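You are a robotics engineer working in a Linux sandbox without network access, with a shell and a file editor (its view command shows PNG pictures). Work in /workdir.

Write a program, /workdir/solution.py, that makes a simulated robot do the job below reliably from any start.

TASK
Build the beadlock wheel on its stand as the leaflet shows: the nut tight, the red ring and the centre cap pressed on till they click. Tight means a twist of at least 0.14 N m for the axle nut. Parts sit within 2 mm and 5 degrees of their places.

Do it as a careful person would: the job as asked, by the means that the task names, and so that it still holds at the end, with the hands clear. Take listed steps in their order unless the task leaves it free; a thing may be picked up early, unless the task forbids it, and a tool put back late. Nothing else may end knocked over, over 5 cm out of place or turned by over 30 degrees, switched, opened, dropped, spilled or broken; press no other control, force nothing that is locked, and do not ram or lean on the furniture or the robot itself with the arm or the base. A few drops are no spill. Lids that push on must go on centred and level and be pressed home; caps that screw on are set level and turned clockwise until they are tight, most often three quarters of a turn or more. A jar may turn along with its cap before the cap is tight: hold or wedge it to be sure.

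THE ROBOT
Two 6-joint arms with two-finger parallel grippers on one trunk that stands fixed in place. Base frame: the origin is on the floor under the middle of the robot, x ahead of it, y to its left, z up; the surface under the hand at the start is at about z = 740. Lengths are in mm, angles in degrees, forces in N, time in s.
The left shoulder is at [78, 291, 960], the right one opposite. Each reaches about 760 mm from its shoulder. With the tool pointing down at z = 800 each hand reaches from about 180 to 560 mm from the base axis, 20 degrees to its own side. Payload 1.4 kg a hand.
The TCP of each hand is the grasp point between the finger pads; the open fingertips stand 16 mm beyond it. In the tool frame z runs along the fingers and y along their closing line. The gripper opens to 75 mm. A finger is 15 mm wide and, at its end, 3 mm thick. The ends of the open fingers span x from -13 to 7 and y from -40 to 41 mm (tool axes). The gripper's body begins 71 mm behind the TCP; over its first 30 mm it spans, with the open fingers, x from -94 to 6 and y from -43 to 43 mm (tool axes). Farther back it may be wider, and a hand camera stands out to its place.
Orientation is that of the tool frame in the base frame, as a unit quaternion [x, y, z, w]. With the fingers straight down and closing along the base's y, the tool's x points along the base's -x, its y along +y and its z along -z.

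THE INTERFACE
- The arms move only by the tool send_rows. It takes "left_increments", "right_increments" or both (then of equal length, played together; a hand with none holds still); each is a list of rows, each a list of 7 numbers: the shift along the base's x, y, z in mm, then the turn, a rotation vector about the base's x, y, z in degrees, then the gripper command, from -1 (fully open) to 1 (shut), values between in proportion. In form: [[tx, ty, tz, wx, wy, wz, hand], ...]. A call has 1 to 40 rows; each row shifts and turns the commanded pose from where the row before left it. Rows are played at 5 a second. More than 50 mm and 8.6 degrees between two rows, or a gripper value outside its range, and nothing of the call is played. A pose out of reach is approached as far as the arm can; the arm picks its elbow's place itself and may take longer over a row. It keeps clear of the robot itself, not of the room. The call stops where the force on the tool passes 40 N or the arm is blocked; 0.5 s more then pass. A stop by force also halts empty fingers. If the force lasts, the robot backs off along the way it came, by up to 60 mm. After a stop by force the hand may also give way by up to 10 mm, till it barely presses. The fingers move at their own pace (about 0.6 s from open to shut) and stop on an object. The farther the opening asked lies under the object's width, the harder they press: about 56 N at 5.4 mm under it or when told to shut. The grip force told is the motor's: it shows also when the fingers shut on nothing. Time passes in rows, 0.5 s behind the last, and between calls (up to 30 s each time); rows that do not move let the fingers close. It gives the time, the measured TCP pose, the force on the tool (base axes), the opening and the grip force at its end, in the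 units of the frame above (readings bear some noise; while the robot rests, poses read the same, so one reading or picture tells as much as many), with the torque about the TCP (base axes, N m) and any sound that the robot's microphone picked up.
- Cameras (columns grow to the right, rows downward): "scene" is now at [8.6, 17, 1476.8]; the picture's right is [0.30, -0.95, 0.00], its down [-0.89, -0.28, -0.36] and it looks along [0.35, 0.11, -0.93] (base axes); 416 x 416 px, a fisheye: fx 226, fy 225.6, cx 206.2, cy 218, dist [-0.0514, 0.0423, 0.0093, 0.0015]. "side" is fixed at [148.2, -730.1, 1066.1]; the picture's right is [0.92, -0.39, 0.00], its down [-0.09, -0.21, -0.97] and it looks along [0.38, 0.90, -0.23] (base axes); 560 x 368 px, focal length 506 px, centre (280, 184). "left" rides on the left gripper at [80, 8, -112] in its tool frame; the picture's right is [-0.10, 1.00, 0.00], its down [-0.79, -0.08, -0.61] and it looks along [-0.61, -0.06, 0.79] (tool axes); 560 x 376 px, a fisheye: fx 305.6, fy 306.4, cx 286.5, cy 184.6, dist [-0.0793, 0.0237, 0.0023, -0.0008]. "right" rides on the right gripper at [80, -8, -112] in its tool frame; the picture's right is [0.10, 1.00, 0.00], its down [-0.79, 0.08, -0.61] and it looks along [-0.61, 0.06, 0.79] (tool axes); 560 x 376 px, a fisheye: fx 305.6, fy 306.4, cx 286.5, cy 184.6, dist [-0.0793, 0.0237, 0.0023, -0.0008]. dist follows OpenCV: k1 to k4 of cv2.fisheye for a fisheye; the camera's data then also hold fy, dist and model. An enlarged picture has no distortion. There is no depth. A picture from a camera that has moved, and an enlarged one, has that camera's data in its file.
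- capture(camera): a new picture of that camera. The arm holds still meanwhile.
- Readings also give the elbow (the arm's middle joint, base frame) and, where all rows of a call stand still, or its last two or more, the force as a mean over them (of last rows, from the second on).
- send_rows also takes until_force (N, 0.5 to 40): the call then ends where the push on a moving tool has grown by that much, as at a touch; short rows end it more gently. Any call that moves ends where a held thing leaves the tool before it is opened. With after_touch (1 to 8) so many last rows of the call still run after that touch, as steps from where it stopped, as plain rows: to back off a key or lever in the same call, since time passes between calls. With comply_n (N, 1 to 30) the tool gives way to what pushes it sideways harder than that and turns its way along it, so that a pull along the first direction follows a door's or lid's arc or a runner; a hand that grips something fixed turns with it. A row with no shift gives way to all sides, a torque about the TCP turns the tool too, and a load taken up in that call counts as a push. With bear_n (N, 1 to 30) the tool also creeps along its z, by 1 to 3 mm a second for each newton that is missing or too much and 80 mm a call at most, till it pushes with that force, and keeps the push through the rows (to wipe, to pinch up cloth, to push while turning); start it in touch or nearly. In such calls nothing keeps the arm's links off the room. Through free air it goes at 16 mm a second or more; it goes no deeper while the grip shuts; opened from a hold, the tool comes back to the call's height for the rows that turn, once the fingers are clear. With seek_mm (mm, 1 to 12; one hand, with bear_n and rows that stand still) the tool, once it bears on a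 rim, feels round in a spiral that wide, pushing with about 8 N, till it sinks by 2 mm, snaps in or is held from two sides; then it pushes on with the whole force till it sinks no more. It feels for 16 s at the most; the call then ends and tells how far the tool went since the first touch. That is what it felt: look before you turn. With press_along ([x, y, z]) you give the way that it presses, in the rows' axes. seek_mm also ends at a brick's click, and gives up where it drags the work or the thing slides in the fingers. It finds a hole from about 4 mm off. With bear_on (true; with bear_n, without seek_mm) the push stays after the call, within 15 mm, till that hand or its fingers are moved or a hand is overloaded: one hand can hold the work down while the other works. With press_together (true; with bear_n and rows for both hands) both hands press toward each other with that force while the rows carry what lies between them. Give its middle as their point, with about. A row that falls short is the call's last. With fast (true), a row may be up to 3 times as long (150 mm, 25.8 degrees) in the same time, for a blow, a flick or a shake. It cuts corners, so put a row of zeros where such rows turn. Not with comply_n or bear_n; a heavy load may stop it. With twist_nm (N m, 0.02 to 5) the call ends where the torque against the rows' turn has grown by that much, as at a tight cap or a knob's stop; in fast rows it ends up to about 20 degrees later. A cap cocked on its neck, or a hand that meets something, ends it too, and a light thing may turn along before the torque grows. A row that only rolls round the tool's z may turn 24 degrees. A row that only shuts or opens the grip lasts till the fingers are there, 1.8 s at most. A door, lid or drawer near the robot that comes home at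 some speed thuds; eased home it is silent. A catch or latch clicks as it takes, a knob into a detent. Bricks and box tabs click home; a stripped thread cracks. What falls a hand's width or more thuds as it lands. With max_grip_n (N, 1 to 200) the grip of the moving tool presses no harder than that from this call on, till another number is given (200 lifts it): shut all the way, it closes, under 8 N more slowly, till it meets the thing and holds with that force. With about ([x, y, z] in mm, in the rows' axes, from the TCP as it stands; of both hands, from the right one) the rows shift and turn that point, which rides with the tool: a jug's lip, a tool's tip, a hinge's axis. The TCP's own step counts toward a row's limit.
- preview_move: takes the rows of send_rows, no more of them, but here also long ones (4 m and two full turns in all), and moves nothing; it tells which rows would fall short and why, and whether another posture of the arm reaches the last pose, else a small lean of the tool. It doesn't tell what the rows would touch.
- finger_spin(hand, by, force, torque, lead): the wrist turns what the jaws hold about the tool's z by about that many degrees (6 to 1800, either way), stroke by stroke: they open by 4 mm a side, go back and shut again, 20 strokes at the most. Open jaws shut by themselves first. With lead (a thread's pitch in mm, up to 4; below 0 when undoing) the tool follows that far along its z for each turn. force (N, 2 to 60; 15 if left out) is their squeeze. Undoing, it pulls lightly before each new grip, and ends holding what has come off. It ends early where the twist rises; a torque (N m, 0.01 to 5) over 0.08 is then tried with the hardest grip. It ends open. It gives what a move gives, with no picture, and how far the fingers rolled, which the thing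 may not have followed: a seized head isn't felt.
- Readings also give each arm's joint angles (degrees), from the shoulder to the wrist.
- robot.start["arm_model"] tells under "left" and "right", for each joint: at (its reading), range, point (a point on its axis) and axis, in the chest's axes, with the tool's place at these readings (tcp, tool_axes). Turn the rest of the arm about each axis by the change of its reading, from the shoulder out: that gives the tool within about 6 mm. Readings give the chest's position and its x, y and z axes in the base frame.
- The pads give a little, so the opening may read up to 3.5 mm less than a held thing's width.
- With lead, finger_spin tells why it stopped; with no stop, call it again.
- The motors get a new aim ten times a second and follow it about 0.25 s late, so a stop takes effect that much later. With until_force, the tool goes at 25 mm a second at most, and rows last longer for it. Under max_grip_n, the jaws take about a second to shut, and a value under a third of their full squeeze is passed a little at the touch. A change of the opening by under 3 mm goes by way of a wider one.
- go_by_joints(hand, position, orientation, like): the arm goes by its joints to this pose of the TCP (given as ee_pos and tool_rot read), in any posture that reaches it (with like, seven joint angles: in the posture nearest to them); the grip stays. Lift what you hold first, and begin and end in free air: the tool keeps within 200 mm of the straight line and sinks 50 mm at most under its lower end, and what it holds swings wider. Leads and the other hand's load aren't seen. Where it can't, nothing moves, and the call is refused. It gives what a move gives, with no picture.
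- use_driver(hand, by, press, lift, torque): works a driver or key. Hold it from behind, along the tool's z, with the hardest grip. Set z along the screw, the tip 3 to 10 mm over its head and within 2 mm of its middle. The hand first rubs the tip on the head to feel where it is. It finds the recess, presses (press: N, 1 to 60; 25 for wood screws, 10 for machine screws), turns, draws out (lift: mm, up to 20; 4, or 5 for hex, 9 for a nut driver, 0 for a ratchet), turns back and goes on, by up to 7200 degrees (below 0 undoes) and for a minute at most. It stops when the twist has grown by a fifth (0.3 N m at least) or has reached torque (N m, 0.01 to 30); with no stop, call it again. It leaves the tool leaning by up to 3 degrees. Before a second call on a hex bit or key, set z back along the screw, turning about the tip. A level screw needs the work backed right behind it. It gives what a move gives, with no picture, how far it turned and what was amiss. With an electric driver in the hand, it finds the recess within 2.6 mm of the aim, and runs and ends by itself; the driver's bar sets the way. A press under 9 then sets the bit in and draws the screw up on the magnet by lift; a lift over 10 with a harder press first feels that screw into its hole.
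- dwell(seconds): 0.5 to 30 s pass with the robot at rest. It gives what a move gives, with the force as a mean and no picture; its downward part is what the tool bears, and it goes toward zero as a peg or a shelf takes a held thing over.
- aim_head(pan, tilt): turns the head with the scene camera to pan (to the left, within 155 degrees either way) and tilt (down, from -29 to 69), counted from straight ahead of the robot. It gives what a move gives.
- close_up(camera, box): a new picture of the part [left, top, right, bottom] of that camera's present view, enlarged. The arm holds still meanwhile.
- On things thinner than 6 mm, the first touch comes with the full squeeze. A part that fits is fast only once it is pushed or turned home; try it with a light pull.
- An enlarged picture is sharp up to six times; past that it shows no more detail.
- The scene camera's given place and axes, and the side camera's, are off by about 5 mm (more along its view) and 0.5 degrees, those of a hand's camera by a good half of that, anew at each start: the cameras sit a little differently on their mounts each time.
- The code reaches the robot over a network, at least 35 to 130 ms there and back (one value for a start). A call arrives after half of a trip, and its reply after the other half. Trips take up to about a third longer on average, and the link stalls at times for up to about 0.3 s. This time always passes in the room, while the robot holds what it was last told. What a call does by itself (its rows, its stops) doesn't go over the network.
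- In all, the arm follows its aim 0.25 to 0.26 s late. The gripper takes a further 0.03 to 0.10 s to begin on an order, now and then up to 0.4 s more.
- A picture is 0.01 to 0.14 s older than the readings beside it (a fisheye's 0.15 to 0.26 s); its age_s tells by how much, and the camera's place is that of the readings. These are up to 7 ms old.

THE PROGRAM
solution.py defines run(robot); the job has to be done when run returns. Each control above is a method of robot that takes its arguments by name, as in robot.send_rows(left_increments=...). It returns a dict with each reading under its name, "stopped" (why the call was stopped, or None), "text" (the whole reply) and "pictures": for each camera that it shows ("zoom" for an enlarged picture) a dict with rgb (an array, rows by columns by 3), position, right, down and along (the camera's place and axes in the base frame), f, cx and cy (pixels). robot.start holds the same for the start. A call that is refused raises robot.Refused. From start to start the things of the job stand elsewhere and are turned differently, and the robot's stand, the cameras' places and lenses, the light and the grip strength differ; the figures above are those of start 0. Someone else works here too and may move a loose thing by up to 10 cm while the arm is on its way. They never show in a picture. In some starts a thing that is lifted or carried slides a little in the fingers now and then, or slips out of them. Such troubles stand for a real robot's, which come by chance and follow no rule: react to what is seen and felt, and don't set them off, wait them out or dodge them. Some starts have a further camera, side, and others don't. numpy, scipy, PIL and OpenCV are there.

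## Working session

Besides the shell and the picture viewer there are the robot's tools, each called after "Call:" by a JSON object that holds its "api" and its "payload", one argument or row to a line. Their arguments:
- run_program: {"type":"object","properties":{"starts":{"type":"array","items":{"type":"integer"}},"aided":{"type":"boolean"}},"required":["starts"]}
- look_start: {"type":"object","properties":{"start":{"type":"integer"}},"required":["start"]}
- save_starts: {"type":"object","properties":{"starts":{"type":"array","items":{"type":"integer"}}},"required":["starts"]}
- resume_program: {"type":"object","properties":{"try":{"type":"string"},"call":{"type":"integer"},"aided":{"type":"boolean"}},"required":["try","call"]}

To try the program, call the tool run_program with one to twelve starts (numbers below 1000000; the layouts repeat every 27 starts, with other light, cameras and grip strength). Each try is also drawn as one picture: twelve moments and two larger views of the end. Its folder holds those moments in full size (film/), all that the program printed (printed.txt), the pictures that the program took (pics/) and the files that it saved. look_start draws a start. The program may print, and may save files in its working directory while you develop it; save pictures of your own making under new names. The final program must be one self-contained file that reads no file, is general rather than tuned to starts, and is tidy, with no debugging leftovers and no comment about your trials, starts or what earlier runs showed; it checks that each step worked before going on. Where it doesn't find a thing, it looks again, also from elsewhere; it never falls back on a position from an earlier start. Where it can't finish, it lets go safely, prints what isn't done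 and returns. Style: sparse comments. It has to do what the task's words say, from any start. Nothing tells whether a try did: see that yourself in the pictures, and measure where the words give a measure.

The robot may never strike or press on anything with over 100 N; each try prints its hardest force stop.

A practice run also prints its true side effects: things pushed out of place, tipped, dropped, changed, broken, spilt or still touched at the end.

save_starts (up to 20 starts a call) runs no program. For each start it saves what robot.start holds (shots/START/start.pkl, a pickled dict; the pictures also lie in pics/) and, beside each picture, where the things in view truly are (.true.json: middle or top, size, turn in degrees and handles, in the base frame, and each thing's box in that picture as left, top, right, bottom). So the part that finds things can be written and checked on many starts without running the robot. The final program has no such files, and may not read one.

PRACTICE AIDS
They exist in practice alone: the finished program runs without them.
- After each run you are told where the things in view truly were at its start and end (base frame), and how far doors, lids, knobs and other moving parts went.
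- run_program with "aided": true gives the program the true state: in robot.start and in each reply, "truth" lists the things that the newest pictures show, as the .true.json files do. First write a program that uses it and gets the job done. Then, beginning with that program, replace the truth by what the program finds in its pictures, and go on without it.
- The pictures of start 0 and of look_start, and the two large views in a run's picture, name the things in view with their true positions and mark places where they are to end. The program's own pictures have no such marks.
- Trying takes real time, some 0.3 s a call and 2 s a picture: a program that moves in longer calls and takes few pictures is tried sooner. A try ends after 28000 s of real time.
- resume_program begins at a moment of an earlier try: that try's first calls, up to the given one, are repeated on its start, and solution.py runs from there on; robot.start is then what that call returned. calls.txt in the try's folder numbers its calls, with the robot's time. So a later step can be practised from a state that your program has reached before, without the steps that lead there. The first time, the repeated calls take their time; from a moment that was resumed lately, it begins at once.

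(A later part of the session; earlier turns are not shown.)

Call:
{"api": "run_program", "payload": {
  "starts": [32,40]
}}

```text
start 32: the program ran to its end; ended at 1240 s after 892 calls; force stops 0; side effects: none; picture: runs/032_start32/film.png
truly, at the start (base frame, mm): hexagon hub middle [503.0, 232.0, 758.0], turned -3.0 degrees; back rim half middle [594.0, 261.0, 748.0], turned 93.0 degrees; brass weight ring middle [417.0, 64.0, 753.0], turned 85.0 degrees; crawler tyre middle [683.0, 131.0, 762.0], turned -61.0 degrees; front rim half middle [500.0, -88.0, 753.0], turned -143.0 degrees; axle nut middle [426.0, -51.0, 748.0], turned -120.0 degrees; beadlock ring middle [338.0, -73.0, 743.0], turned 176.0 degrees; centre cap middle [663.0, -3.0, 745.0], turned -168.0 degrees; printed bumper middle [272.0, -180.0, 749.0], turned -51.0 degrees; brown mailer left inner wall middle [179.0, -248.0, 741.0], turned to -0.0 degrees (shut 90.0, open 0.0); brown mailer left wall top middle [157.0, -270.0, 741.0], turned to -0.0 degrees (shut 90.0, open 0.0); wheel stand middle [552.0, 35.0, 776.0], turned -135.0 degrees; brown mailer left outer wall middle [134.0, -293.0, 741.0], turned to -0.0 degrees (shut 90.0, open 0.0); brown mailer left back ear middle [183.0, -356.0, 741.0], turned to 0.0 degrees (shut 90.0, open 0.0); brown mailer left lid wing middle [233.0, -420.0, 741.0], turned to 0.0 degrees (shut 90.0, open 0.0); wheel leaflet middle [699.0, -232.0, 873.0], turned -123.0 degrees
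truly, at the end (base frame, mm): hexagon hub middle [552.0, 35.0, 784.0], turned -16.0 degrees; back rim half middle [552.0, 35.0, 765.0], turned 99.0 degrees; brass weight ring middle [552.0, 35.0, 782.0], turned 95.0 degrees; crawler tyre middle [552.0, 35.0, 781.0], turned -95.0 degrees; front rim half middle [551.0, 35.0, 796.0], turned -138.0 degrees; axle nut middle [552.0, 35.0, 810.0], turned 172.0 degrees; beadlock ring middle [551.0, 35.0, 808.0], turned -158.0 degrees; centre cap middle [663.0, -3.0, 745.0], turned -168.0 degrees; brown mailer left back ear middle [183.0, -356.0, 741.0], turned to 0.0 degrees (shut 90.0, open 0.0); brown mailer left lid wing middle [233.0, -420.0, 741.0], turned to 0.0 degrees (shut 90.0, open 0.0); brown mailer left wall top middle [157.0, -270.0, 741.0], turned to -0.0 degrees (shut 90.0, open 0.0); brown mailer left outer wall middle [134.0, -293.0, 741.0], turned to -0.0 degrees (shut 90.0, open 0.0); brown mailer left inner wall middle [179.0, -248.0, 741.0], turned to -0.0 degrees (shut 90.0, open 0.0); brown mailer back wall middle [108.0, -433.0, 741.0], turned to -0.0 degrees (shut 90.0, open 0.0); printed bumper middle [272.0, -180.0, 749.0], turned -51.0 degrees; brown mailer lid middle [164.0, -489.0, 741.0], turned to -0.0 degrees (shut 90.0, open 0.0)
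truly, parts that move: brown mailer left inner wall turns from 90 (shut) to 0 (open) degrees: -0 at the start, -0 to -0 on the way, -0 at the end; brown mailer left wall top turns from 90 (shut) to 0 (open) degrees: -0 at the start, -0 to -0 on the way, -0 at the end; brown mailer left outer wall turns from 90 (shut) to 0 (open) degrees: -0 at the start, -0 to -0 on the way, -0 at the end; brown mailer left back ear turns from 90 (shut) to 0 (open) degrees: 0 at the start, 0 to 0 on the way, 0 at the end; brown mailer left lid wing turns from 90 (shut) to 0 (open) degrees: 0 at the start, 0 to 0 on the way, 0 at the end; brown mailer back wall turns from 90 (shut) to 0 (open) degrees: -0 at the start, -0 to -0 on the way, -0 at the end; brown mailer lid turns from 90 (shut) to 0 (open) degrees: -0 at the start, -0 to -0 on the way, -0 at the end; door lever turns from 0 (shut) to 40 (open) degrees: -0 at the start, -0 to -0 on the way, -0 at the end
Not done: cap (the right hand's camera did not find the stand).

start 40: the program ran to its end; ended at 796 s after 451 calls; force stops 0; side effects: none; picture: runs/032_start40/film.png
truly, at the start (base frame, mm): hexagon hub middle [209.0, -135.0, 758.0], turned 57.0 degrees; back rim half middle [477.0, 163.0, 748.0], turned 47.0 degrees; brass weight ring middle [528.0, -81.0, 753.0], turned 79.0 degrees; crawler tyre middle [615.0, 14.0, 762.0], turned -163.0 degrees; front rim half middle [392.0, -193.0, 753.0], turned 35.0 degrees; axle nut middle [415.0, 125.0, 748.0], turned -81.0 degrees; beadlock ring middle [280.0, 8.0, 743.0], turned 49.0 degrees; centre cap middle [313.0, 112.0, 745.0], turned -76.0 degrees; wheel leaflet middle [560.0, -321.0, 873.0], turned -131.0 degrees; wheel stand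 middle [410.0, -35.0, 776.0], turned -135.0 degrees; printed bumper middle [131.0, -251.0, 749.0], turned -51.0 degrees
truly, at the end (base frame, mm): hexagon hub middle [410.0, -35.0, 784.0], turned -94.0 degrees; back rim half middle [410.0, -35.0, 765.0], turned 81.0 degrees; brass weight ring middle [410.0, -35.0, 782.0], turned 133.0 degrees; crawler tyre middle [410.0, -35.0, 781.0], turned -175.0 degrees; front rim half middle [410.0, -35.0, 796.0], turned 85.0 degrees; axle nut middle [410.0, -35.0, 810.0], turned -160.0 degrees; beadlock ring middle [410.0, -35.0, 808.0], turned 17.0 degrees; centre cap middle [410.0, -35.0, 819.0], turned -97.0 degrees; printed bumper middle [131.0, -251.0, 749.0], turned -51.0 degrees; door lever middle [467.0, 483.0, 1021.0], turned to -0.0 degrees (shut 0.0, open 40.0); brown mailer left lid wing middle [92.0, -490.0, 741.0], turned to 0.0 degrees (shut 90.0, open 0.0); door middle [263.0, 687.0, 999.0], turned to 0.0 degrees (shut 0.0, open 100.0); brown mailer lid middle [22.0, -560.0, 741.0], turned to -0.0 degrees (shut 90.0, open 0.0); wheel leaflet middle [560.0, -321.0, 873.0], turned -131.0 degrees; brown mailer back wall middle [-33.0, -504.0, 741.0], turned to -0.0 degrees (shut 90.0, open 0.0); brown mailer tuck flap middle [75.0, -613.0, 741.0], turned to -0.0 degrees (shut 90.0, open 0.0)
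truly, parts that move: door lever turns from 0 (shut) to 40 (open) degrees: -0 at the start, -0 to -0 on the way, -0 at the end; door turns from 0 (shut) to 100 (open) degrees: 0 at the start, 0 to 0 on the way, 0 at the end; brown mailer lid turns from 90 (shut) to 0 (open) degrees: -0 at the start, -0 to -0 on the way, -0 at the end; brown mailer back wall turns from 90 (shut) to 0 (open) degrees: -0 at the start, -0 to -0 on the way, -0 at the end; brown mailer tuck flap turns from 90 (shut) to 0 (open) degrees: -0 at the start, -0 to -0 on the way, -0 at the end; brown mailer front wall turns from 90 (shut) to 0 (open) degrees: 0 at the start, 0 to 0 on the way, 0 at the end; brown mailer left lid wing turns from 90 (shut) to 0 (open) degrees: 0 at the start, 0 to 0 on the way, 0 at the end
The wheel is built.
```

```bash
cd /workdir; ls; cat lg.sh; cat build.sh; wc -l *.py; cat v/1.txt | head -100
```

```text
D.pkl
H.pkl
__pycache__
arm.py
arm_old.txt
base.py
bench.py
build.sh
dev.py
dev0.py
devdata.py
e1.py
e10.py
e11.py
e12.py
e13.py
e14.py
e15.py
e2.py
e3.py
e4.py
e5.py
e6.py
e7.py
e8.py
e9.py
ehelp.py
grid.py
job.py
job_029.txt
job_old.txt
lay.py
lay2.py
lg.sh
mock.py
model.py
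mont.py
parts.py
pics
plan.py
runs
shots
sight.py
solution.py
start0
t1.py
t10.py
t11.py
t12.py
t13.py
t14.py
t15.py
t16.py
t17.py
t18.py
t19.py
t2.py
t20.py
t21.py
t22.out
t22.py
t23.py
t24.py
t25.py
t26.py
t27.py
t28.py
t3.py
t30.py
t31.py
t32.py
t33.py
t34.py
t4.py
t5.py
t6.py
t7.py
t8.py
t9.py
util.py
v
#!/bin/bash
grep -v "fix\|   stand\|   hand\|still\|since\|  lag\|locate" runs/$1*/log.txt -h | cut -c1-${2:-230}
#!/bin/bash
cd /workdir; cat base.py grid.py model.py parts.py sight.py arm.py plan.py bench.py "$@" > solution.py; python3 -m py_compile solution.py
   251 arm.py
   151 base.py
   230 bench.py
    43 dev.py
    32 dev0.py
     3 devdata.py
    23 e1.py
    59 e10.py
    17 e11.py
    23 e12.py
    21 e13.py
    58 e14.py
    20 e15.py
    35 e2.py
    28 e3.py
    13 e4.py
    29 e5.py
    55 e6.py
    32 e7.py
    30 e8.py
    14 e9.py
    20 ehelp.py
    92 grid.py
   553 job.py
     9 lay.py
    18 lay2.py
   117 mock.py
   265 model.py
    13 mont.py
    42 parts.py
   166 plan.py
    59 sight.py
  1852 solution.py
    14 t1.py
    33 t10.py
    17 t11.py
    15 t12.py
    31 t13.py
    21 t14.py
    18 t15.py
     8 t16.py
    16 t17.py
    13 t18.py
    10 t19.py
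    13 t2.py
     7 t20.py
    13 t21.py
    20 t22.py
    16 t23.py
     9 t24.py
     7 t25.py
    11 t26.py
     8 t27.py
    18 t28.py
    43 t3.py
    10 t30.py
    24 t31.py
     6 t32.py
     8 t33.py
     3 t34.py
    17 t4.py
    20 t5.py
    40 t6.py
    28 t7.py
    16 t8.py
    21 t9.py
    47 util.py
  4974 total
      MISHAP Slipped('a part slipped out of the right hand')
The wheel is built.
0 8 nut 60.97 2 rows 2057 calls 355 pics 152 {} 76s
      MISHAP Slipped('a part slipped out of the right hand')
      MISHAP Trouble('neither arm can take the cap')
      MISHAP Trouble('neither arm can take the cap')
      MISHAP Trouble('neither arm can take the cap')
      MISHAP Trouble('neither arm can take the cap')
      MISHAP Trouble('neither arm can take the cap')
      MISHAP Trouble('neither arm can take the cap')
      MISHAP Trouble('neither arm can take the cap')
      MISHAP Trouble('neither arm can take the cap')
Not done: cap (neither arm can take the cap).
1 7 nut 61.00 1 rows 1890 calls 311 pics 131 {} 309s
      MISHAP Slipped('a part slipped out of the left hand')
The wheel is built.
2 8 nut 61.00 2 rows 1818 calls 302 pics 128 {} 51s
      MISHAP Slipped('a part slipped out of the left hand')
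      MISHAP Slipped('a part slipped out of the left hand')
The wheel is built.
3 8 nut 61.00 2 rows 1979 calls 316 pics 137 {} 83s
      MISHAP Slipped('a part slipped out of the right hand')
      MISHAP Slipped('a part slipped out of the right hand')
      MISHAP Slipped('a part slipped out of the right hand')
The wheel is built.
4 8 nut 61.00 2 rows 1950 calls 317 pics 128 {} 62s
      MISHAP Slipped('a part slipped out of the left hand')
      MISHAP Slipped('a part slipped out of the left hand')
      MISHAP Slipped('a part slipped out of the left hand')
The wheel is built.
5 8 nut 60.96 2 rows 2317 calls 407 pics 163 {} 79s
The wheel is built.
6 8 nut 61.00 2 rows 1922 calls 311 pics 124 {} 65s
      MISHAP Slipped('a part slipped out of the left hand')
The wheel is built.
7 8 nut 61.00 2 rows 2067 calls 330 pics 142 {} 64s
      MISHAP Slipped('a part slipped out of the right hand')
The wheel is built.
8 8 nut 60.99 2 rows 2135 calls 355 pics 157 {} 70s
      MISHAP Slipped('a part slipped out of the left hand')
The wheel is built.
9 8 nut 61.00 2 rows 1976 calls 317 pics 138 {} 64s
      MISHAP Slipped('a part slipped out of the left hand')
The wheel is built.
10 8 nut 61.00 2 rows 2060 calls 329 pics 145 {} 71s
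      MISHAP Trouble('neither arm can take the hub')
      MISHAP Trouble('neither arm can take the hub')
      MISHAP Trouble('neither arm can take the hub')
      MISHAP Trouble('neither arm can take the hub')
      MISHAP Trouble('neither arm can take the hub')
      MISHAP Trouble('neither arm can take the hub')
      MISHAP Trouble('neither arm can take the hub')
      MISHAP Trouble('neither arm can take the hub')
Not done: hub, back rim half, tyre, brass ring, front rim half, nut, red ring, cap (neither arm can take the hub).
11 0 nut 67.50 0 rows 205 calls 38 pics 34 {} 57s
      MISHAP Slipped('a part slipped out of the left hand')
      MISHAP Slipped('a part slipped out of the left hand')
The wheel is built.
12 8 nut 60.97 2 rows 2049 calls 361 pics 149 {} 75s
      MISHAP Slipped('a part slipped out of the right hand')
      MISHAP Slipped('a part slipped out of the right hand')
      MISHAP Slipped('a part slipped out of the right hand')
      MISHAP Slipped('a part slipped out of the right hand')
      MISHAP Slipped('a part slipped out of the right hand')
      MISHAP Slipped('a part slipped out of the right hand')
      MISHAP Slipped('a part slipped out of the right hand')
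The wheel is built.
13 8 nut 61.00 2 rows 2147 calls 368 pics 165 {} 74s
      MISHAP Slipped('a part slipped out of the right hand')
      MISHAP Slipped('a part slipped out of the right hand')
      MISHAP Slipped('a part slipped out of the left hand')
The wheel is built.
14 8 nut 61.00 2 rows 2074 calls 330 pics 151 {} 53s
The wheel is built.
15 8 nut 61.00 2 rows 1930 calls 308 pics 143 {} 59s
The wheel is built.
16 8 nut 61.00 2 rows 1755 calls 296 pics 125 {} 53s
      MISHAP Slipped('a part slipped out of the left hand')
      MISHAP Slipped('a part slipped out of the left hand')
      MISHAP Slipped('a part slipped out of the left hand')
      MISHAP Slipped('a part slipped out of the left hand')
The wheel is built.
17 8 nut 61.00 2 rows 2072 calls 342 pics 141 {} 55s
      MISHAP Slipped('a part slipped out of the left hand')
      MISHAP Slipped('a part slipped out of the right hand')
      MISHAP Slipped('a part slipped out of the right hand')
The wheel is built.
18 8 nut 60.96 2 rows 2467 calls 425 pics 164 {} 83s
The wheel is built.
19 8 nut 61.00 2 rows 2204 calls 341 pics 144 {} 85s
      MISHAP Slipped('a part slipped out of the right hand')
      MISHAP Trouble('neither arm can take the red ring')
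      MISHAP Trouble('neither arm can take the red ring')
      MISHAP Trouble('neither arm can take the red ring')
      MISHAP Trouble('neither arm can take the red ring')
      MISHAP Trouble('neither arm can take the red ring')
      MISHAP Trouble('neither arm can take the red ring')
      MISHAP Trouble('neither arm can take the red ring')
      MISHAP Trouble('neither arm can take the red ring')
Not done: red ring, cap (neither arm can take the red ring).
```

```bash
cd /workdir; cat job.py
```

```text
class Step:
    """A part, the grip on it, its foot's heights over the table (at first touch, when let go, when home), and the
    fingers' opening for pushing on it."""

    def __init__(self, shape, grip, mouth, let_go, seat, push=None):
        self.shape, self.grip, self.mouth, self.let_go, self.seat, self.push = shape, grip, mouth, let_go, seat, push
        self.name = NAMES[shape]


STEPS = [Step(HUB, Pinch(14, 32, 17, 27), 73, 25.5, 25.5),
         Step(BACK, Pinch(56, 72, 0, 2, feel=True), 50, 17.5, 17.5),
         Step(TYRE, WallPinch(), 23.5, 19.5, 19.5, push=66),
         Step(BRASS, Pinch(50.7, 66, 17, 21.5), 59.5, 47, 30, push=44),
         Step(FRONT, Pinch(43.4, 49, 21, 23, feel=True), 54.5, 43.5, 43.5),
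         Step(NUT, Pinch(20, 36, 5.5, 9), 73, 67.5, 61.3),
         Step(RING, Pinch(58, 72, 0, 2.5, feel=True), 67.5, 64, 64, push=48),
         Step(CAP, Pinch(19, 36, 3, 6), 78.5, 73, 73, push=0)]
THREAD_PITCH, TIGHT, AMPLE_TWIST = 1.0, 0.14, 0.24
PECKS = [(0, 0), (0, 0), (1.2, 0), (-1.2, 0), (0, 1.2), (0, -1.2), (2.4, 0), (-2.4, 0)]


class Job:
    def __init__(self, robot):
        self.robot, self.room = robot, Room()
        self.eyes = Eyes(robot, self.room)
        self.arms = [Arm(robot, "left"), Arm(robot, "right")]
        self.working, self.seen_stand, self.hex_yaw = None, None, None
        self.failed, self.taken_by, self.snapped = [], None, False

    def park(self, arm):
        if arm.tool.p[2] < TRAVEL - 10:
            arm.move(aloft(arm.tool), hold=0)
        arm.swing(arm.joints(Pose([215, 340 * arm.sign, 990], tool_axes(14 * arm.sign, 0))))

    def travel(self, arm, goal):
        way = arm.tool.to(goal)
        if np.linalg.norm(way[:2]) > 25 or np.linalg.norm(way[3:]) > 12:
            q = posture(arm, aloft(goal))[0]
            if q is None:
                raise Trouble("a pose is out of the %s arm's reach" % arm.side)
            if arm.tool.p[2] < TRAVEL - 10:
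                arm.move(aloft(arm.tool), hold=0)
            if arm.swing(q, 0):
                raise Trouble("the %s arm was stopped on its way" % arm.side)
        arm.move(goal, hold=2)

    def use(self, arm):
        """Clears the table for an arm and, the first time, finds how its hand and camera truly stand."""
        if self.working not in (None, arm):
            self.park(self.working)
        self.working, stand = arm, self.room.stand.p
        for back, aside in ((0, 0), (60, 0), (30, 25), (30, -25)):
            if arm in self.eyes.anchored:
                return
            out = np.r_[(stand - arm.kin.pts[0])[:2], 0]
            point = stand - unit(out) * (max(np.linalg.norm(out) - 500, 0) + back) + 140 * UP
            arm.open_to(75, 0)
            self.travel(arm, Pose(point, tool_axes(arm.bearing(stand) + aside, 20)))
            if self.eyes.fit_fingers(arm):
                self.eyes.anchor(arm)
        if arm not in self.eyes.anchored:
            raise Trouble("the %s hand's camera did not find the stand" % arm.side)

    def landing(self, arm, step, held):
        yaw = self.hex_yaw if step.shape in (BACK, FRONT) else None
        return best_landing(arm, self.room, held, step.grip.opening, self.room.stand.at([0, 0, step.let_go]), yaw)

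    def plan(self, step):
        """The arm, heading and lean to take a part with, and a spot to shift it to if that grip can't mount it."""
        room, shape, grip = self.room, step.shape, step.grip

        def direct(place):
            return best_grip(self.arms, room, shape, grip, grip.mounting, place,
                             lambda arm, held: self.landing(arm, step, held)[0] + 0.7 * (arm is not self.working), self.failed)

        cost, *way = direct(room.places[shape])
        note("plan", cost, way[0] and way[0].side, np.array(way[1:]))
        if cost < 14:
            return (*way, None)
        for arm in sorted(self.arms, key=lambda arm: np.linalg.norm(arm.kin.pts[0] - room.places[shape].p)):
            for spot in room.free_spots(shape, arm)[:12:2]:
                shifted, *first = best_grip([arm], room, shape, grip, grip.leans, room.places[shape],
                                            lambda arm, held: best_landing(arm, room, held, grip.opening, spot)[0], self.failed)
                if shifted < np.inf and direct(Pose(spot))[0] < min(cost, 14):
                    note("relay", shifted, arm.side, first[1:], spot)
                    return (*first, spot)
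        if cost == np.inf:
            raise Trouble("neither arm can take the " + step.name)
        return (*way, None)

    def sight(self, arm, shape, reach):
        """Looks at a part from where the hand stands. Tells whether it lies within `reach` of its known place."""
        self.eyes.fix(arm)
        place = self.eyes.locate(arm, shape, self.room.places[shape], reach)
        if place is None:
            self.find(shape, self.room.places[shape].p)
        else:
            self.room.places[shape] = place
        return place is not None

    def viewpoint(self, point):
        """An arm and a pose from which its camera looks down on a point of the table."""
        ways = []
        for arm, (lean, ahead) in itertools.product(self.arms, {10: 55, 0: 25, 20: 90, 30: 140, -20: -30}.items()):
            heading = arm.bearing(point)
            tool = Pose(point + turn([0, 0, heading]) @ [-ahead, 0, 150], tool_axes(heading, lean))
            ways.append((pose_cost(arm, self.room, tool, 75, ()) + abs(lean - 5) / 10 + 3 * (arm is not self.working), arm, tool))
        cost, arm, tool = min(ways, key=lambda way: way[0])
        return (arm, tool) if cost < np.inf else (None, None)

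    def find(self, shape, near):
        """Searches the table for a part with the hand cameras, nearest places first."""
        room = self.room
        room.places.pop(shape, None)
        points = room.layout.at([(x, y, 0) for x in (-170, -40, 90) for y in range(-260, 261, 130)])
        points = [near * [1, 1, 0] + TABLE * UP] + sorted(points, key=lambda point: np.linalg.norm(point - near))
        while points:
            first, *points = points
            arm, tool = self.viewpoint(first)
            if arm is None:
                continue
            self.use(arm)
            arm.open_to(75, 0)
            self.travel(arm, tool)
            self.eyes.fix(arm)
            for point in [first] + [point for point in points if self.eyes.sees(arm, point)]:
                place = self.eyes.look_round(arm, shape, point)
                if place is not None:
                    room.places[shape] = place
                    return
            points = [point for point in points if not self.eyes.sees(arm, point)]
        raise Trouble("the %s is nowhere to be seen" % NAMES[shape])

    def fetch(self, step):
        """Takes a part in a grip that can mount it, and gives the arm."""
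        shape, grip, seen_by = step.shape, step.grip, None
        for _ in range(10):
            arm, heading, lean, spot = self.plan(step)
            self.use(arm)
            arm.open_to(grip.opening, 0)
            self.travel(arm, grip.tool(self.room.places[shape].p, heading, lean).shifted(UP * (62 - grip.low)))
            if arm is not seen_by:
                seen_by = arm if self.sight(arm, shape, 20) else None
                continue
            seen_by, self.taken_by = None, (arm, heading, lean)
            if self.grasp(arm, step, heading, lean):
                if spot is None:
                    return arm
                self.set_down(arm, step, spot)
        raise Trouble("the %s could not be taken" % step.name)

    def grasp(self, arm, step, heading, lean):
        room, shape, grip = self.room, step.shape, step.grip
        above = shape.height - grip.low + 8
        goal = grip.tool(room.places[shape].p, heading, lean)
        for _ in range(4):
            if arm.hover(goal, above) or not self.sight(arm, shape, 6):
                return False
            if shape is HUB:
                heading += sixths(room.places[shape].yaw - heading)
            goal = grip.tool(room.places[shape].p, heading, lean)
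            note("above", arm.tool.to(goal.shifted(UP * above)))
            if np.linalg.norm(arm.tool.to(goal.shifted(UP * above))[:3]) < 2.5:
                break
        arm.sink(goal, 1.5 * grip.feel)
        note("down", arm.tool.to(goal), arm.force)
        arm.relax()
        arm.open_to(0, 4)
        note("gap", arm.gap, grip.gap(lean), arm.tool.to(goal), arm.force)
        if abs(arm.gap + 1 - grip.gap(lean)) > (4 if shape is TYRE else 2.5):
            self.failed.append(self.taken_by)
            arm.open_to(grip.opening, 4)
            return False
        self.eyes.in_grip(arm, shape, room.places[shape])
        del room.places[shape]
        arm.span = arm.gap
        arm.rise(40, hold=2)
        middle = (arm.tool @ arm.taken).at([0, 0, shape.height / 2])
        self.eyes.in_hand(self.eyes.snap(arm, middle, 2 * min(shape.radius, 40) + 50), arm, settled=False)
        return True

    def let_go(self, arm, step):
        arm.relax()
        arm.holding = []
        arm.open_to(min(arm.gap + 1 + min(12, step.grip.opening - arm.gap), 75), 4)
        arm.move(arm.tool.shifted(-25 * arm.tool.R[:, 2] if step.shape is TYRE else 12 * UP), 4, 0)
        arm.move(aloft(arm.tool).shifted(-UP * 15), 15, 2)

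    def set_down(self, arm, step, spot):
        held = arm.holding[0][1]
        cost, yaw = best_landing(arm, self.room, held, step.grip.opening, spot)
        if cost == np.inf:
            raise Trouble("the %s can't be put down" % step.name)
        place = Pose(spot, turn([0, 0, yaw]))
        self.travel(arm, (place @ held.inv()).shifted(UP * 15))
        self.eyes.fix(arm)
        arm.move((place @ held.inv()).shifted(-UP), 4)
        arm.press(3)
        now = arm.tool @ held
        self.room.places[step.shape] = Pose([*now.p[:2], TABLE], turn([0, 0, now.yaw]))
        self.let_go(arm, step)

    def look(self, arm):
        """Looks at the stand, and gives the pose of the held part over it."""
        self.seen_stand = self.eyes.at_stand(arm) or self.eyes.at_stand(arm)
        if self.seen_stand is None:
            raise StandLost("the stand is not where it was")
        return self.seen_stand.inv() @ arm.tool @ arm.holding[0][1] if arm.holding else None

    def over(self, arm, yaw, point):
        return Pose(self.seen_stand.at(point), turn([0, 0, yaw])) @ arm.holding[0][1].inv()

    def line_up(self, arm, yaw, point):
        """Rehearses the dive to a point, stopping short of it, till the part is seen to come down true."""
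        for _ in range(3):
            arm.hover(self.over(arm, yaw, point), 7)
            seen = self.look(arm)
            note(" rehearse", seen.p - point - 7 * UP, seen.tilt)
            if np.linalg.norm((seen.p - point)[:2]) < 1.1 and seen.tilt < 2.5:
                break

    def enter(self, arm, step):
        """Brings the held part down past the point where it first meets the stack."""
        cost, yaw = self.landing(arm, step, arm.holding[0][1])
        if cost == np.inf:
            raise Trouble("the %s can't be mounted from this grip" % step.name)
        self.seen_stand = self.room.stand
        self.travel(arm, self.over(arm, yaw, [0, 0, 92]))
        self.look(arm)
        outward = self.room.stand.R.T @ turn([0, 0, arm.bearing(self.room.stand.p)])
        for peck in PECKS:
            point = outward @ [*peck, step.mouth - 3]
            self.line_up(arm, yaw, point)
            arm.sink(self.over(arm, yaw, point), 1)
            if "snap" in arm.heard:
                return yaw
            seen = self.look(arm)
            note(" try", seen.p, seen.tilt, arm.force, arm.heard)
            if seen.p[2] > step.mouth - 1.5:
                arm.wiggle(1.5, 3 * step.shape.sixfold)
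                seen = self.look(arm)
                note(" wiggle", seen.p, seen.tilt, arm.force, arm.heard)
            if seen.p[2] < step.mouth - 1.5 and step.mouth - step.let_go < 8:
                return yaw
            if step.mouth - 6 < seen.p[2] < step.mouth - 1.5:
                arm.move(self.over(arm, yaw, [0, 0, step.mouth - 9]), 3, 2)
                seen = self.look(arm)
                note(" deeper", seen.p, seen.tilt, arm.force, arm.heard)
            if seen.p[2] <= step.mouth - 6:
                return yaw
            if step.shape is not TYRE and 1.2 < abs(seen.p[2] - step.mouth) < 6:
                self.eyes.felt_at(arm, step.mouth - seen.p[2])
        raise Trouble("the %s would not go on" % step.name)

    def mount(self, arm, step):
        """Puts the held part on the stack and lets go. Gives its yaw."""
        arm.heard = ""
        yaw = self.enter(arm, step)
        if step.shape in (RING, CAP):
            self.press_till_snap(arm)
        elif step.shape is NUT:
            arm.press(4)
        else:
            arm.move(self.over(arm, yaw, [0, 0, step.let_go]), 5)
            note("lowered", arm.force)
            if step.let_go == step.seat:
                self.press_home(arm, step)
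        self.let_go(arm, step)
        return yaw

    def press_home(self, arm, step):
        for force in (5, 7, 10):
            arm.press(force)
            seen = self.look(arm)
            note("pressed", seen.p, seen.tilt, arm.force)
            if seen.p[2] < step.seat + 2:
                return
            arm.wiggle(1.5, 3 * step.shape.sixfold)

    def press_till_snap(self, arm):
        for force in (4, 9, 14, 18):
            if "snap" not in arm.heard:
                arm.press(force)
                note("press", force, arm.force, arm.heard)
        if "snap" not in arm.heard:
            arm.press(10)
            arm.wiggle(1.0)
        self.snapped |= "snap" in arm.heard

    def on_stack(self, arm, step, yaw=0.0):
        """The pose over the stand of a part that sits on the stack, or None."""
        room, shape = self.room, step.shape
        room.built.append((shape, Pose([0, 0, step.seat], turn([0, 0, yaw - room.stand.yaw]))))
        try:
            self.look(arm)
        finally:
            room.built.pop()
        stand = self.seen_stand
        pic = self.eyes.snap(arm, stand.at([0, 0, step.seat + shape.height - 5]), 110)
        stack = [(part, stand @ room.stand.inv() @ pose) for part, pose in room.stacked()]
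        fits = []
        for z in np.arange(step.seat, step.mouth + 9, 3):
            pose = Pose(stand.at([0, 0, z]), turn([0, 0, yaw]))
            if shape.sixfold and fits:
                pose = best_yaw(pic, shape, pose, stack)
            fits.append(refine(pic, shape, pose, [0.5, 0.5, 2, 1.5, 1.5, 10], stack, widths=COARSE_TO_FINE))
            if fits[-1][1] > 0.58:
                break
        note("on stack", np.array([(stand.local(pose.p)[2], score) for pose, score in fits]).T)
        pose, score = max(fits, key=lambda fit: fit[1] + 0.05 * (fit is fits[0]))
        note("placed", stand.local(pose.p), pose.yaw - yaw, pose.tilt, score)
        show("placed", pic, [(shape, pose)], stack)
        if shape is HUB:
            self.hex_yaw = pose.yaw
        if shape is BRASS:
            others = [body for body in stack if body[0] is not HUB] + [(shape, pose)]
            hub = best_yaw(pic, HUB, stand @ room.built[0][1], others)
            hub, sure = refine(pic, HUB, hub, [0.5, 0.5, 1, 0.3, 0.3, 5], others)
            self.hex_yaw = hub.yaw if sure > 0.35 else self.hex_yaw
            note("hub", stand.local(hub.p), hub.yaw, sure)
        return stand.inv() @ pose if score > 0.35 else None

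    def push(self, step, seen):
        """Pushes a part on the stack home with the fingertips, where it stands highest."""
        tips = Pinch(0, step.push, 0, 1.5)
        top = Pose(self.room.stand.at([0, 0, seen.p[2] + step.shape.height]))
        high = self.room.stand.R @ -seen.R[:, 2]
        across = np.degrees(np.arctan2(high[1], high[0])) + 90

        def cost(way):
            arm, heading, lean = way[1:]
            return (way[0] + 0.7 * (arm is not self.working) + abs(np.sin(np.radians(heading - across))) * seen.tilt
                    + pose_cost(arm, self.room, tips.tool(top.p, heading, lean), step.push, (AXLE,)))

        _, arm, heading, lean = min(grips(self.arms, step.shape, {10: 0, 20: 1, 0: 1, 30: 3}, top), key=cost)
        self.use(arm)
        arm.open_to(step.push, 0)
        self.travel(arm, tips.tool(top.p + 25 * UP, heading, lean))
        for _ in range(2):
            self.look(arm)
            goal = tips.tool(self.seen_stand.at(top.p - self.room.stand.p), heading, lean)
            arm.hover(goal, 8)
        arm.heard = ""
        arm.sink(goal, 2)
        if step.shape in (RING, CAP):
            self.press_till_snap(arm)
        else:
            arm.press(6)
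            arm.press(10)
        arm.relax()
        arm.move(aloft(arm.tool).shifted(-UP * 15), 10)
        arm.open_to(step.grip.opening)

    def sweep(self, step):
        """The arm and the lean that can turn the nut farthest at a stroke, and the stroke's first and last headings."""
        foot, ways = self.room.stand.at([0, 0, step.seat]), []
        for arm, (lean, cost) in itertools.product(self.arms, {10: 0, 20: 10, 0: 20, 30: 40}.items()):
            headings = arm.bearing(foot) + np.arange(100, -101, -10)
            free = [pose_cost(arm, self.room, step.grip.tool(foot, heading, lean), 30, (AXLE,)) < 9.5 for heading in headings]
            for ok, run in itertools.groupby(zip(free, headings), key=lambda pair: pair[0]):
                span = [heading for _, heading in run]
                if ok and len(span) > 4:
                    ways.append((span[0] - span[-1] - cost - 40 * (arm is not self.working), arm, lean, span[0], span[-1]))
        if not ways:
            raise Trouble("neither arm can turn the nut")
        return max(ways, key=lambda way: way[0])[1:]

    def arc(self, arm, step, lean, z, first, last, stride):
        """Joint angles for the hand as it turns round the axle."""
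        path = []
        for heading in np.linspace(first, last, int(np.ceil(abs(last - first) / stride)) + 1)[1:]:
            path.append(arm.joints(step.grip.tool(self.seen_stand.at([0, 0, z]), heading, lean), path[-1] if path else None))
        return path

    def stroke(self, arm, step, lean, z, first, last, squeeze, stride):
        """Grips the nut, and gives the aims that turn it while bearing on it lightly."""
        arm.move(step.grip.tool(self.seen_stand.at([0, 0, z]), first, lean), hold=0)
        arm.open_to(0, 5, max_grip_n=squeeze)
        push = arm.give(-UP * 3)
        return [aim + push for aim in arm.leads(self.arc(arm, step, lean, z - 0.5, first, last, stride))]

    def back_stroke(self, arm, step, lean, z, first, last):
        arm.open_to(30, 2)
        arm.send(arm.leads(self.arc(arm, step, lean, z, last, first, 16)), 2, fast=True)

    def screw(self, step, z):
        """Runs the nut down with a light grip, which slips before it can do harm, and then tightens it."""
        arm, lean, first, last = self.sweep(step)
        note("sweep", arm.side, lean, first - last)
        self.use(arm)
        arm.open_to(30, 0)
        self.travel(arm, step.grip.tool(self.room.stand.at([0, 0, z + 25]), first, lean))
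        self.look(arm)
        arm.hover(step.grip.tool(self.seen_stand.at([0, 0, z]), first, lean), 8)
        self.look(arm)
        arm.sink(step.grip.tool(self.seen_stand.at([0, 0, z]), first, lean))
        advance, idle, running = THREAD_PITCH * (first - last) / 360, 0, []
        while z > step.seat + 0.7:
            before = z
            for _ in range(int(np.clip((z - step.seat) / advance, 1, 5))):
                arm.send(self.stroke(arm, step, lean, z, first, last, 14, 12), 3, fast=True)
                note("stroke", z, arm.gap, arm.force, arm.torque, arm.aim - arm.q)
                running.append(arm.torque[2])
                z -= advance
                self.back_stroke(arm, step, lean, z, first, last)
            z = self.nut_height(arm, z, before)
            idle = idle + 1 if z > before - 0.2 else 0
            if idle and z < step.seat + 1.5:
                break
            if idle > 1:
                raise Trouble("the nut does not run down its thread")
        self.tighten(arm, step, lean, first, last, max(np.median(running or [0.1]), 0.05))
        self.let_go(arm, step)

    def tighten(self, arm, step, lean, first, last, friction):
        """Turns on with the full grip, a little at a time, till the twist beyond the wrist's friction is ample."""
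        most = 0.0
        for _ in range(int(900 / (first - last)) + 1):
            aims = self.stroke(arm, step, lean, step.seat + 0.2, first, last, 200, 6)
            for i in range(0, len(aims), 3):
                arm.send(aims[i:i + 3], 3)
                note("twist", arm.torque, arm.gap, (arm.aim - arm.q)[5], arm.heard)
                most = max(most, arm.torque[2] - friction)
                if most > AMPLE_TWIST:
                    return
            arm.relax()
            self.back_stroke(arm, step, lean, step.seat, first, last)
        if most < 1.3 * TIGHT:
            raise Trouble("the nut would not tighten")

    def nut_height(self, arm, low, high):
        self.look(arm)
        stand = self.seen_stand
        pic = self.eyes.snap(arm, stand.at([0, 0, low + 10]), 60)
        stack = [(part, stand @ at) for part, at in self.room.built]
        pose, score = max((refine(pic, NUT, Pose(stand.at([0, 0, z])), [0.4, 0.4, 2, 0.5, 0.5, 0], stack, widths=COARSE_TO_FINE)
                           for z in (low, high)), key=lambda fit: fit[1])
        note("  nut", stand.local(pose.p), score)
        show("nut", pic, [(NUT, pose)], stack)
        if score < 0.3:
            raise Trouble("the nut is not seen on the axle")
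        return stand.local(pose.p)[2]

    def finish(self, step, seen):
        """Brings a part that sits on the stack home. Tells whether it is."""
        arm, shape = self.working, step.shape
        if shape is NUT and seen.p[2] < step.let_go + 2 and seen.tilt < 5:
            self.screw(step, seen.p[2])
            return True
        home = seen.p[2] < step.seat + 2 and seen.tilt < 3
        if home and (self.snapped or shape not in (RING, CAP)):
            return True
        if step.push is not None and seen.p[2] < (step.let_go if shape is BRASS else step.mouth + 3):
            self.push(step, seen)
        else:
            self.room.places[shape] = self.room.stand @ Pose(seen.p, turn([0, 0, seen.yaw]))
        return False

    def recover(self, step, mishap):
        """Frees the hand after a mishap. Gives where the part was last."""
        arm, room = self.working, self.room
        last = (arm.tool @ arm.holding[0][1]).p if arm.holding else room.places.get(step.shape, room.stand).p
        note("RECOVER", last, arm.gap)
        if arm.holding and not isinstance(mishap, Slipped):
            self.failed.append(self.taken_by)
            self.put_aside(arm, step)
        else:
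            arm.holding = []
            arm.open_to(max(step.grip.opening, arm.gap), max_grip_n=200)
            arm.move(aloft(arm.tool), 10)
        if isinstance(mishap, StandLost):
            self.face_stand()
            self.eyes.find_stand(self.working)
        return last

    def put_aside(self, arm, step):
        arm.relax()
        arm.move(aloft(arm.tool), 8)
        spots = [(best_landing(arm, self.room, arm.holding[0][1], step.grip.opening, spot)[0] + 0.1 * i, spot)
                 for i, spot in enumerate(self.room.free_spots(step.shape, arm)[:20])]
        if not spots:
            raise Trouble("there is no room to put the %s down" % step.name)
        self.set_down(arm, step, min(spots, key=lambda spot: spot[0])[1])

    def face_stand(self):
        arm, tool = self.viewpoint(self.room.stand.p)
        self.use(arm)
        arm.open_to(75, 0)
        self.travel(arm, tool)

    def build(self, step):
        """Gets one part home, whatever state a mishap has left it in."""
        room, shape = self.room, step.shape
        self.failed, self.snapped = [], False
        last, yaw, mishap = room.stand.p, 0.0, None
        for _ in range(8):
            try:
                if mishap:
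                    trouble, mishap = mishap, None
                    last = self.recover(step, trouble)
                    if shape not in room.places and np.linalg.norm((last - room.stand.p)[:2]) < 70:
                        self.face_stand()
                if shape in room.places:
                    yaw, last = self.mount(self.fetch(step), step), room.stand.p
                seen = self.on_stack(self.working, step, yaw) if np.linalg.norm((last - room.stand.p)[:2]) < 70 else None
                if seen is None:
                    self.find(shape, last)
                elif self.finish(step, seen):
                    room.built.append((shape, Pose([0, 0, step.seat], turn([0, 0, seen.yaw]))))
                    return
            except (Trouble, self.robot.Refused) as trouble:
                note("MISHAP", repr(trouble))
                mishap = trouble
        raise mishap or Trouble("the %s would not go home" % step.name)

    def begin(self):
        for arm in self.arms:
            self.park(arm)
        if not any(self.eyes.survey(pan) for pan in (10, -10, 30)):
            raise Trouble("the stand is nowhere to be seen")
        for step in STEPS:
            if step.shape not in self.room.places:
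                self.find(step.shape, self.room.stand.p)

    def leave(self):
        """Puts down what a hand still holds, and takes the hands away."""
        arm = self.working
        if arm is None:
            return
        if arm.holding:
            try:
                self.put_aside(arm, next(step for step in STEPS if step.shape is arm.holding[0][0]))
            except (Trouble, self.robot.Refused) as trouble:
                print("A part could not be put down:", trouble)
        arm.open_to(min(arm.gap + 10, 75))
        self.park(arm)


def run(robot):
    job, todo = Job(timed(robot)), list(STEPS)
    try:
        job.begin()
        while todo:
            note("=====", todo[0].name, robot.start["time"], timed.report())
            job.build(todo[0])
            todo.pop(0)
        print("The wheel is built.")
    except (Trouble, robot.Refused) as trouble:
        print("Not done: %s (%s)." % (", ".join(step.name for step in todo), trouble))
    job.leave()
    note("=====", timed.report())
```

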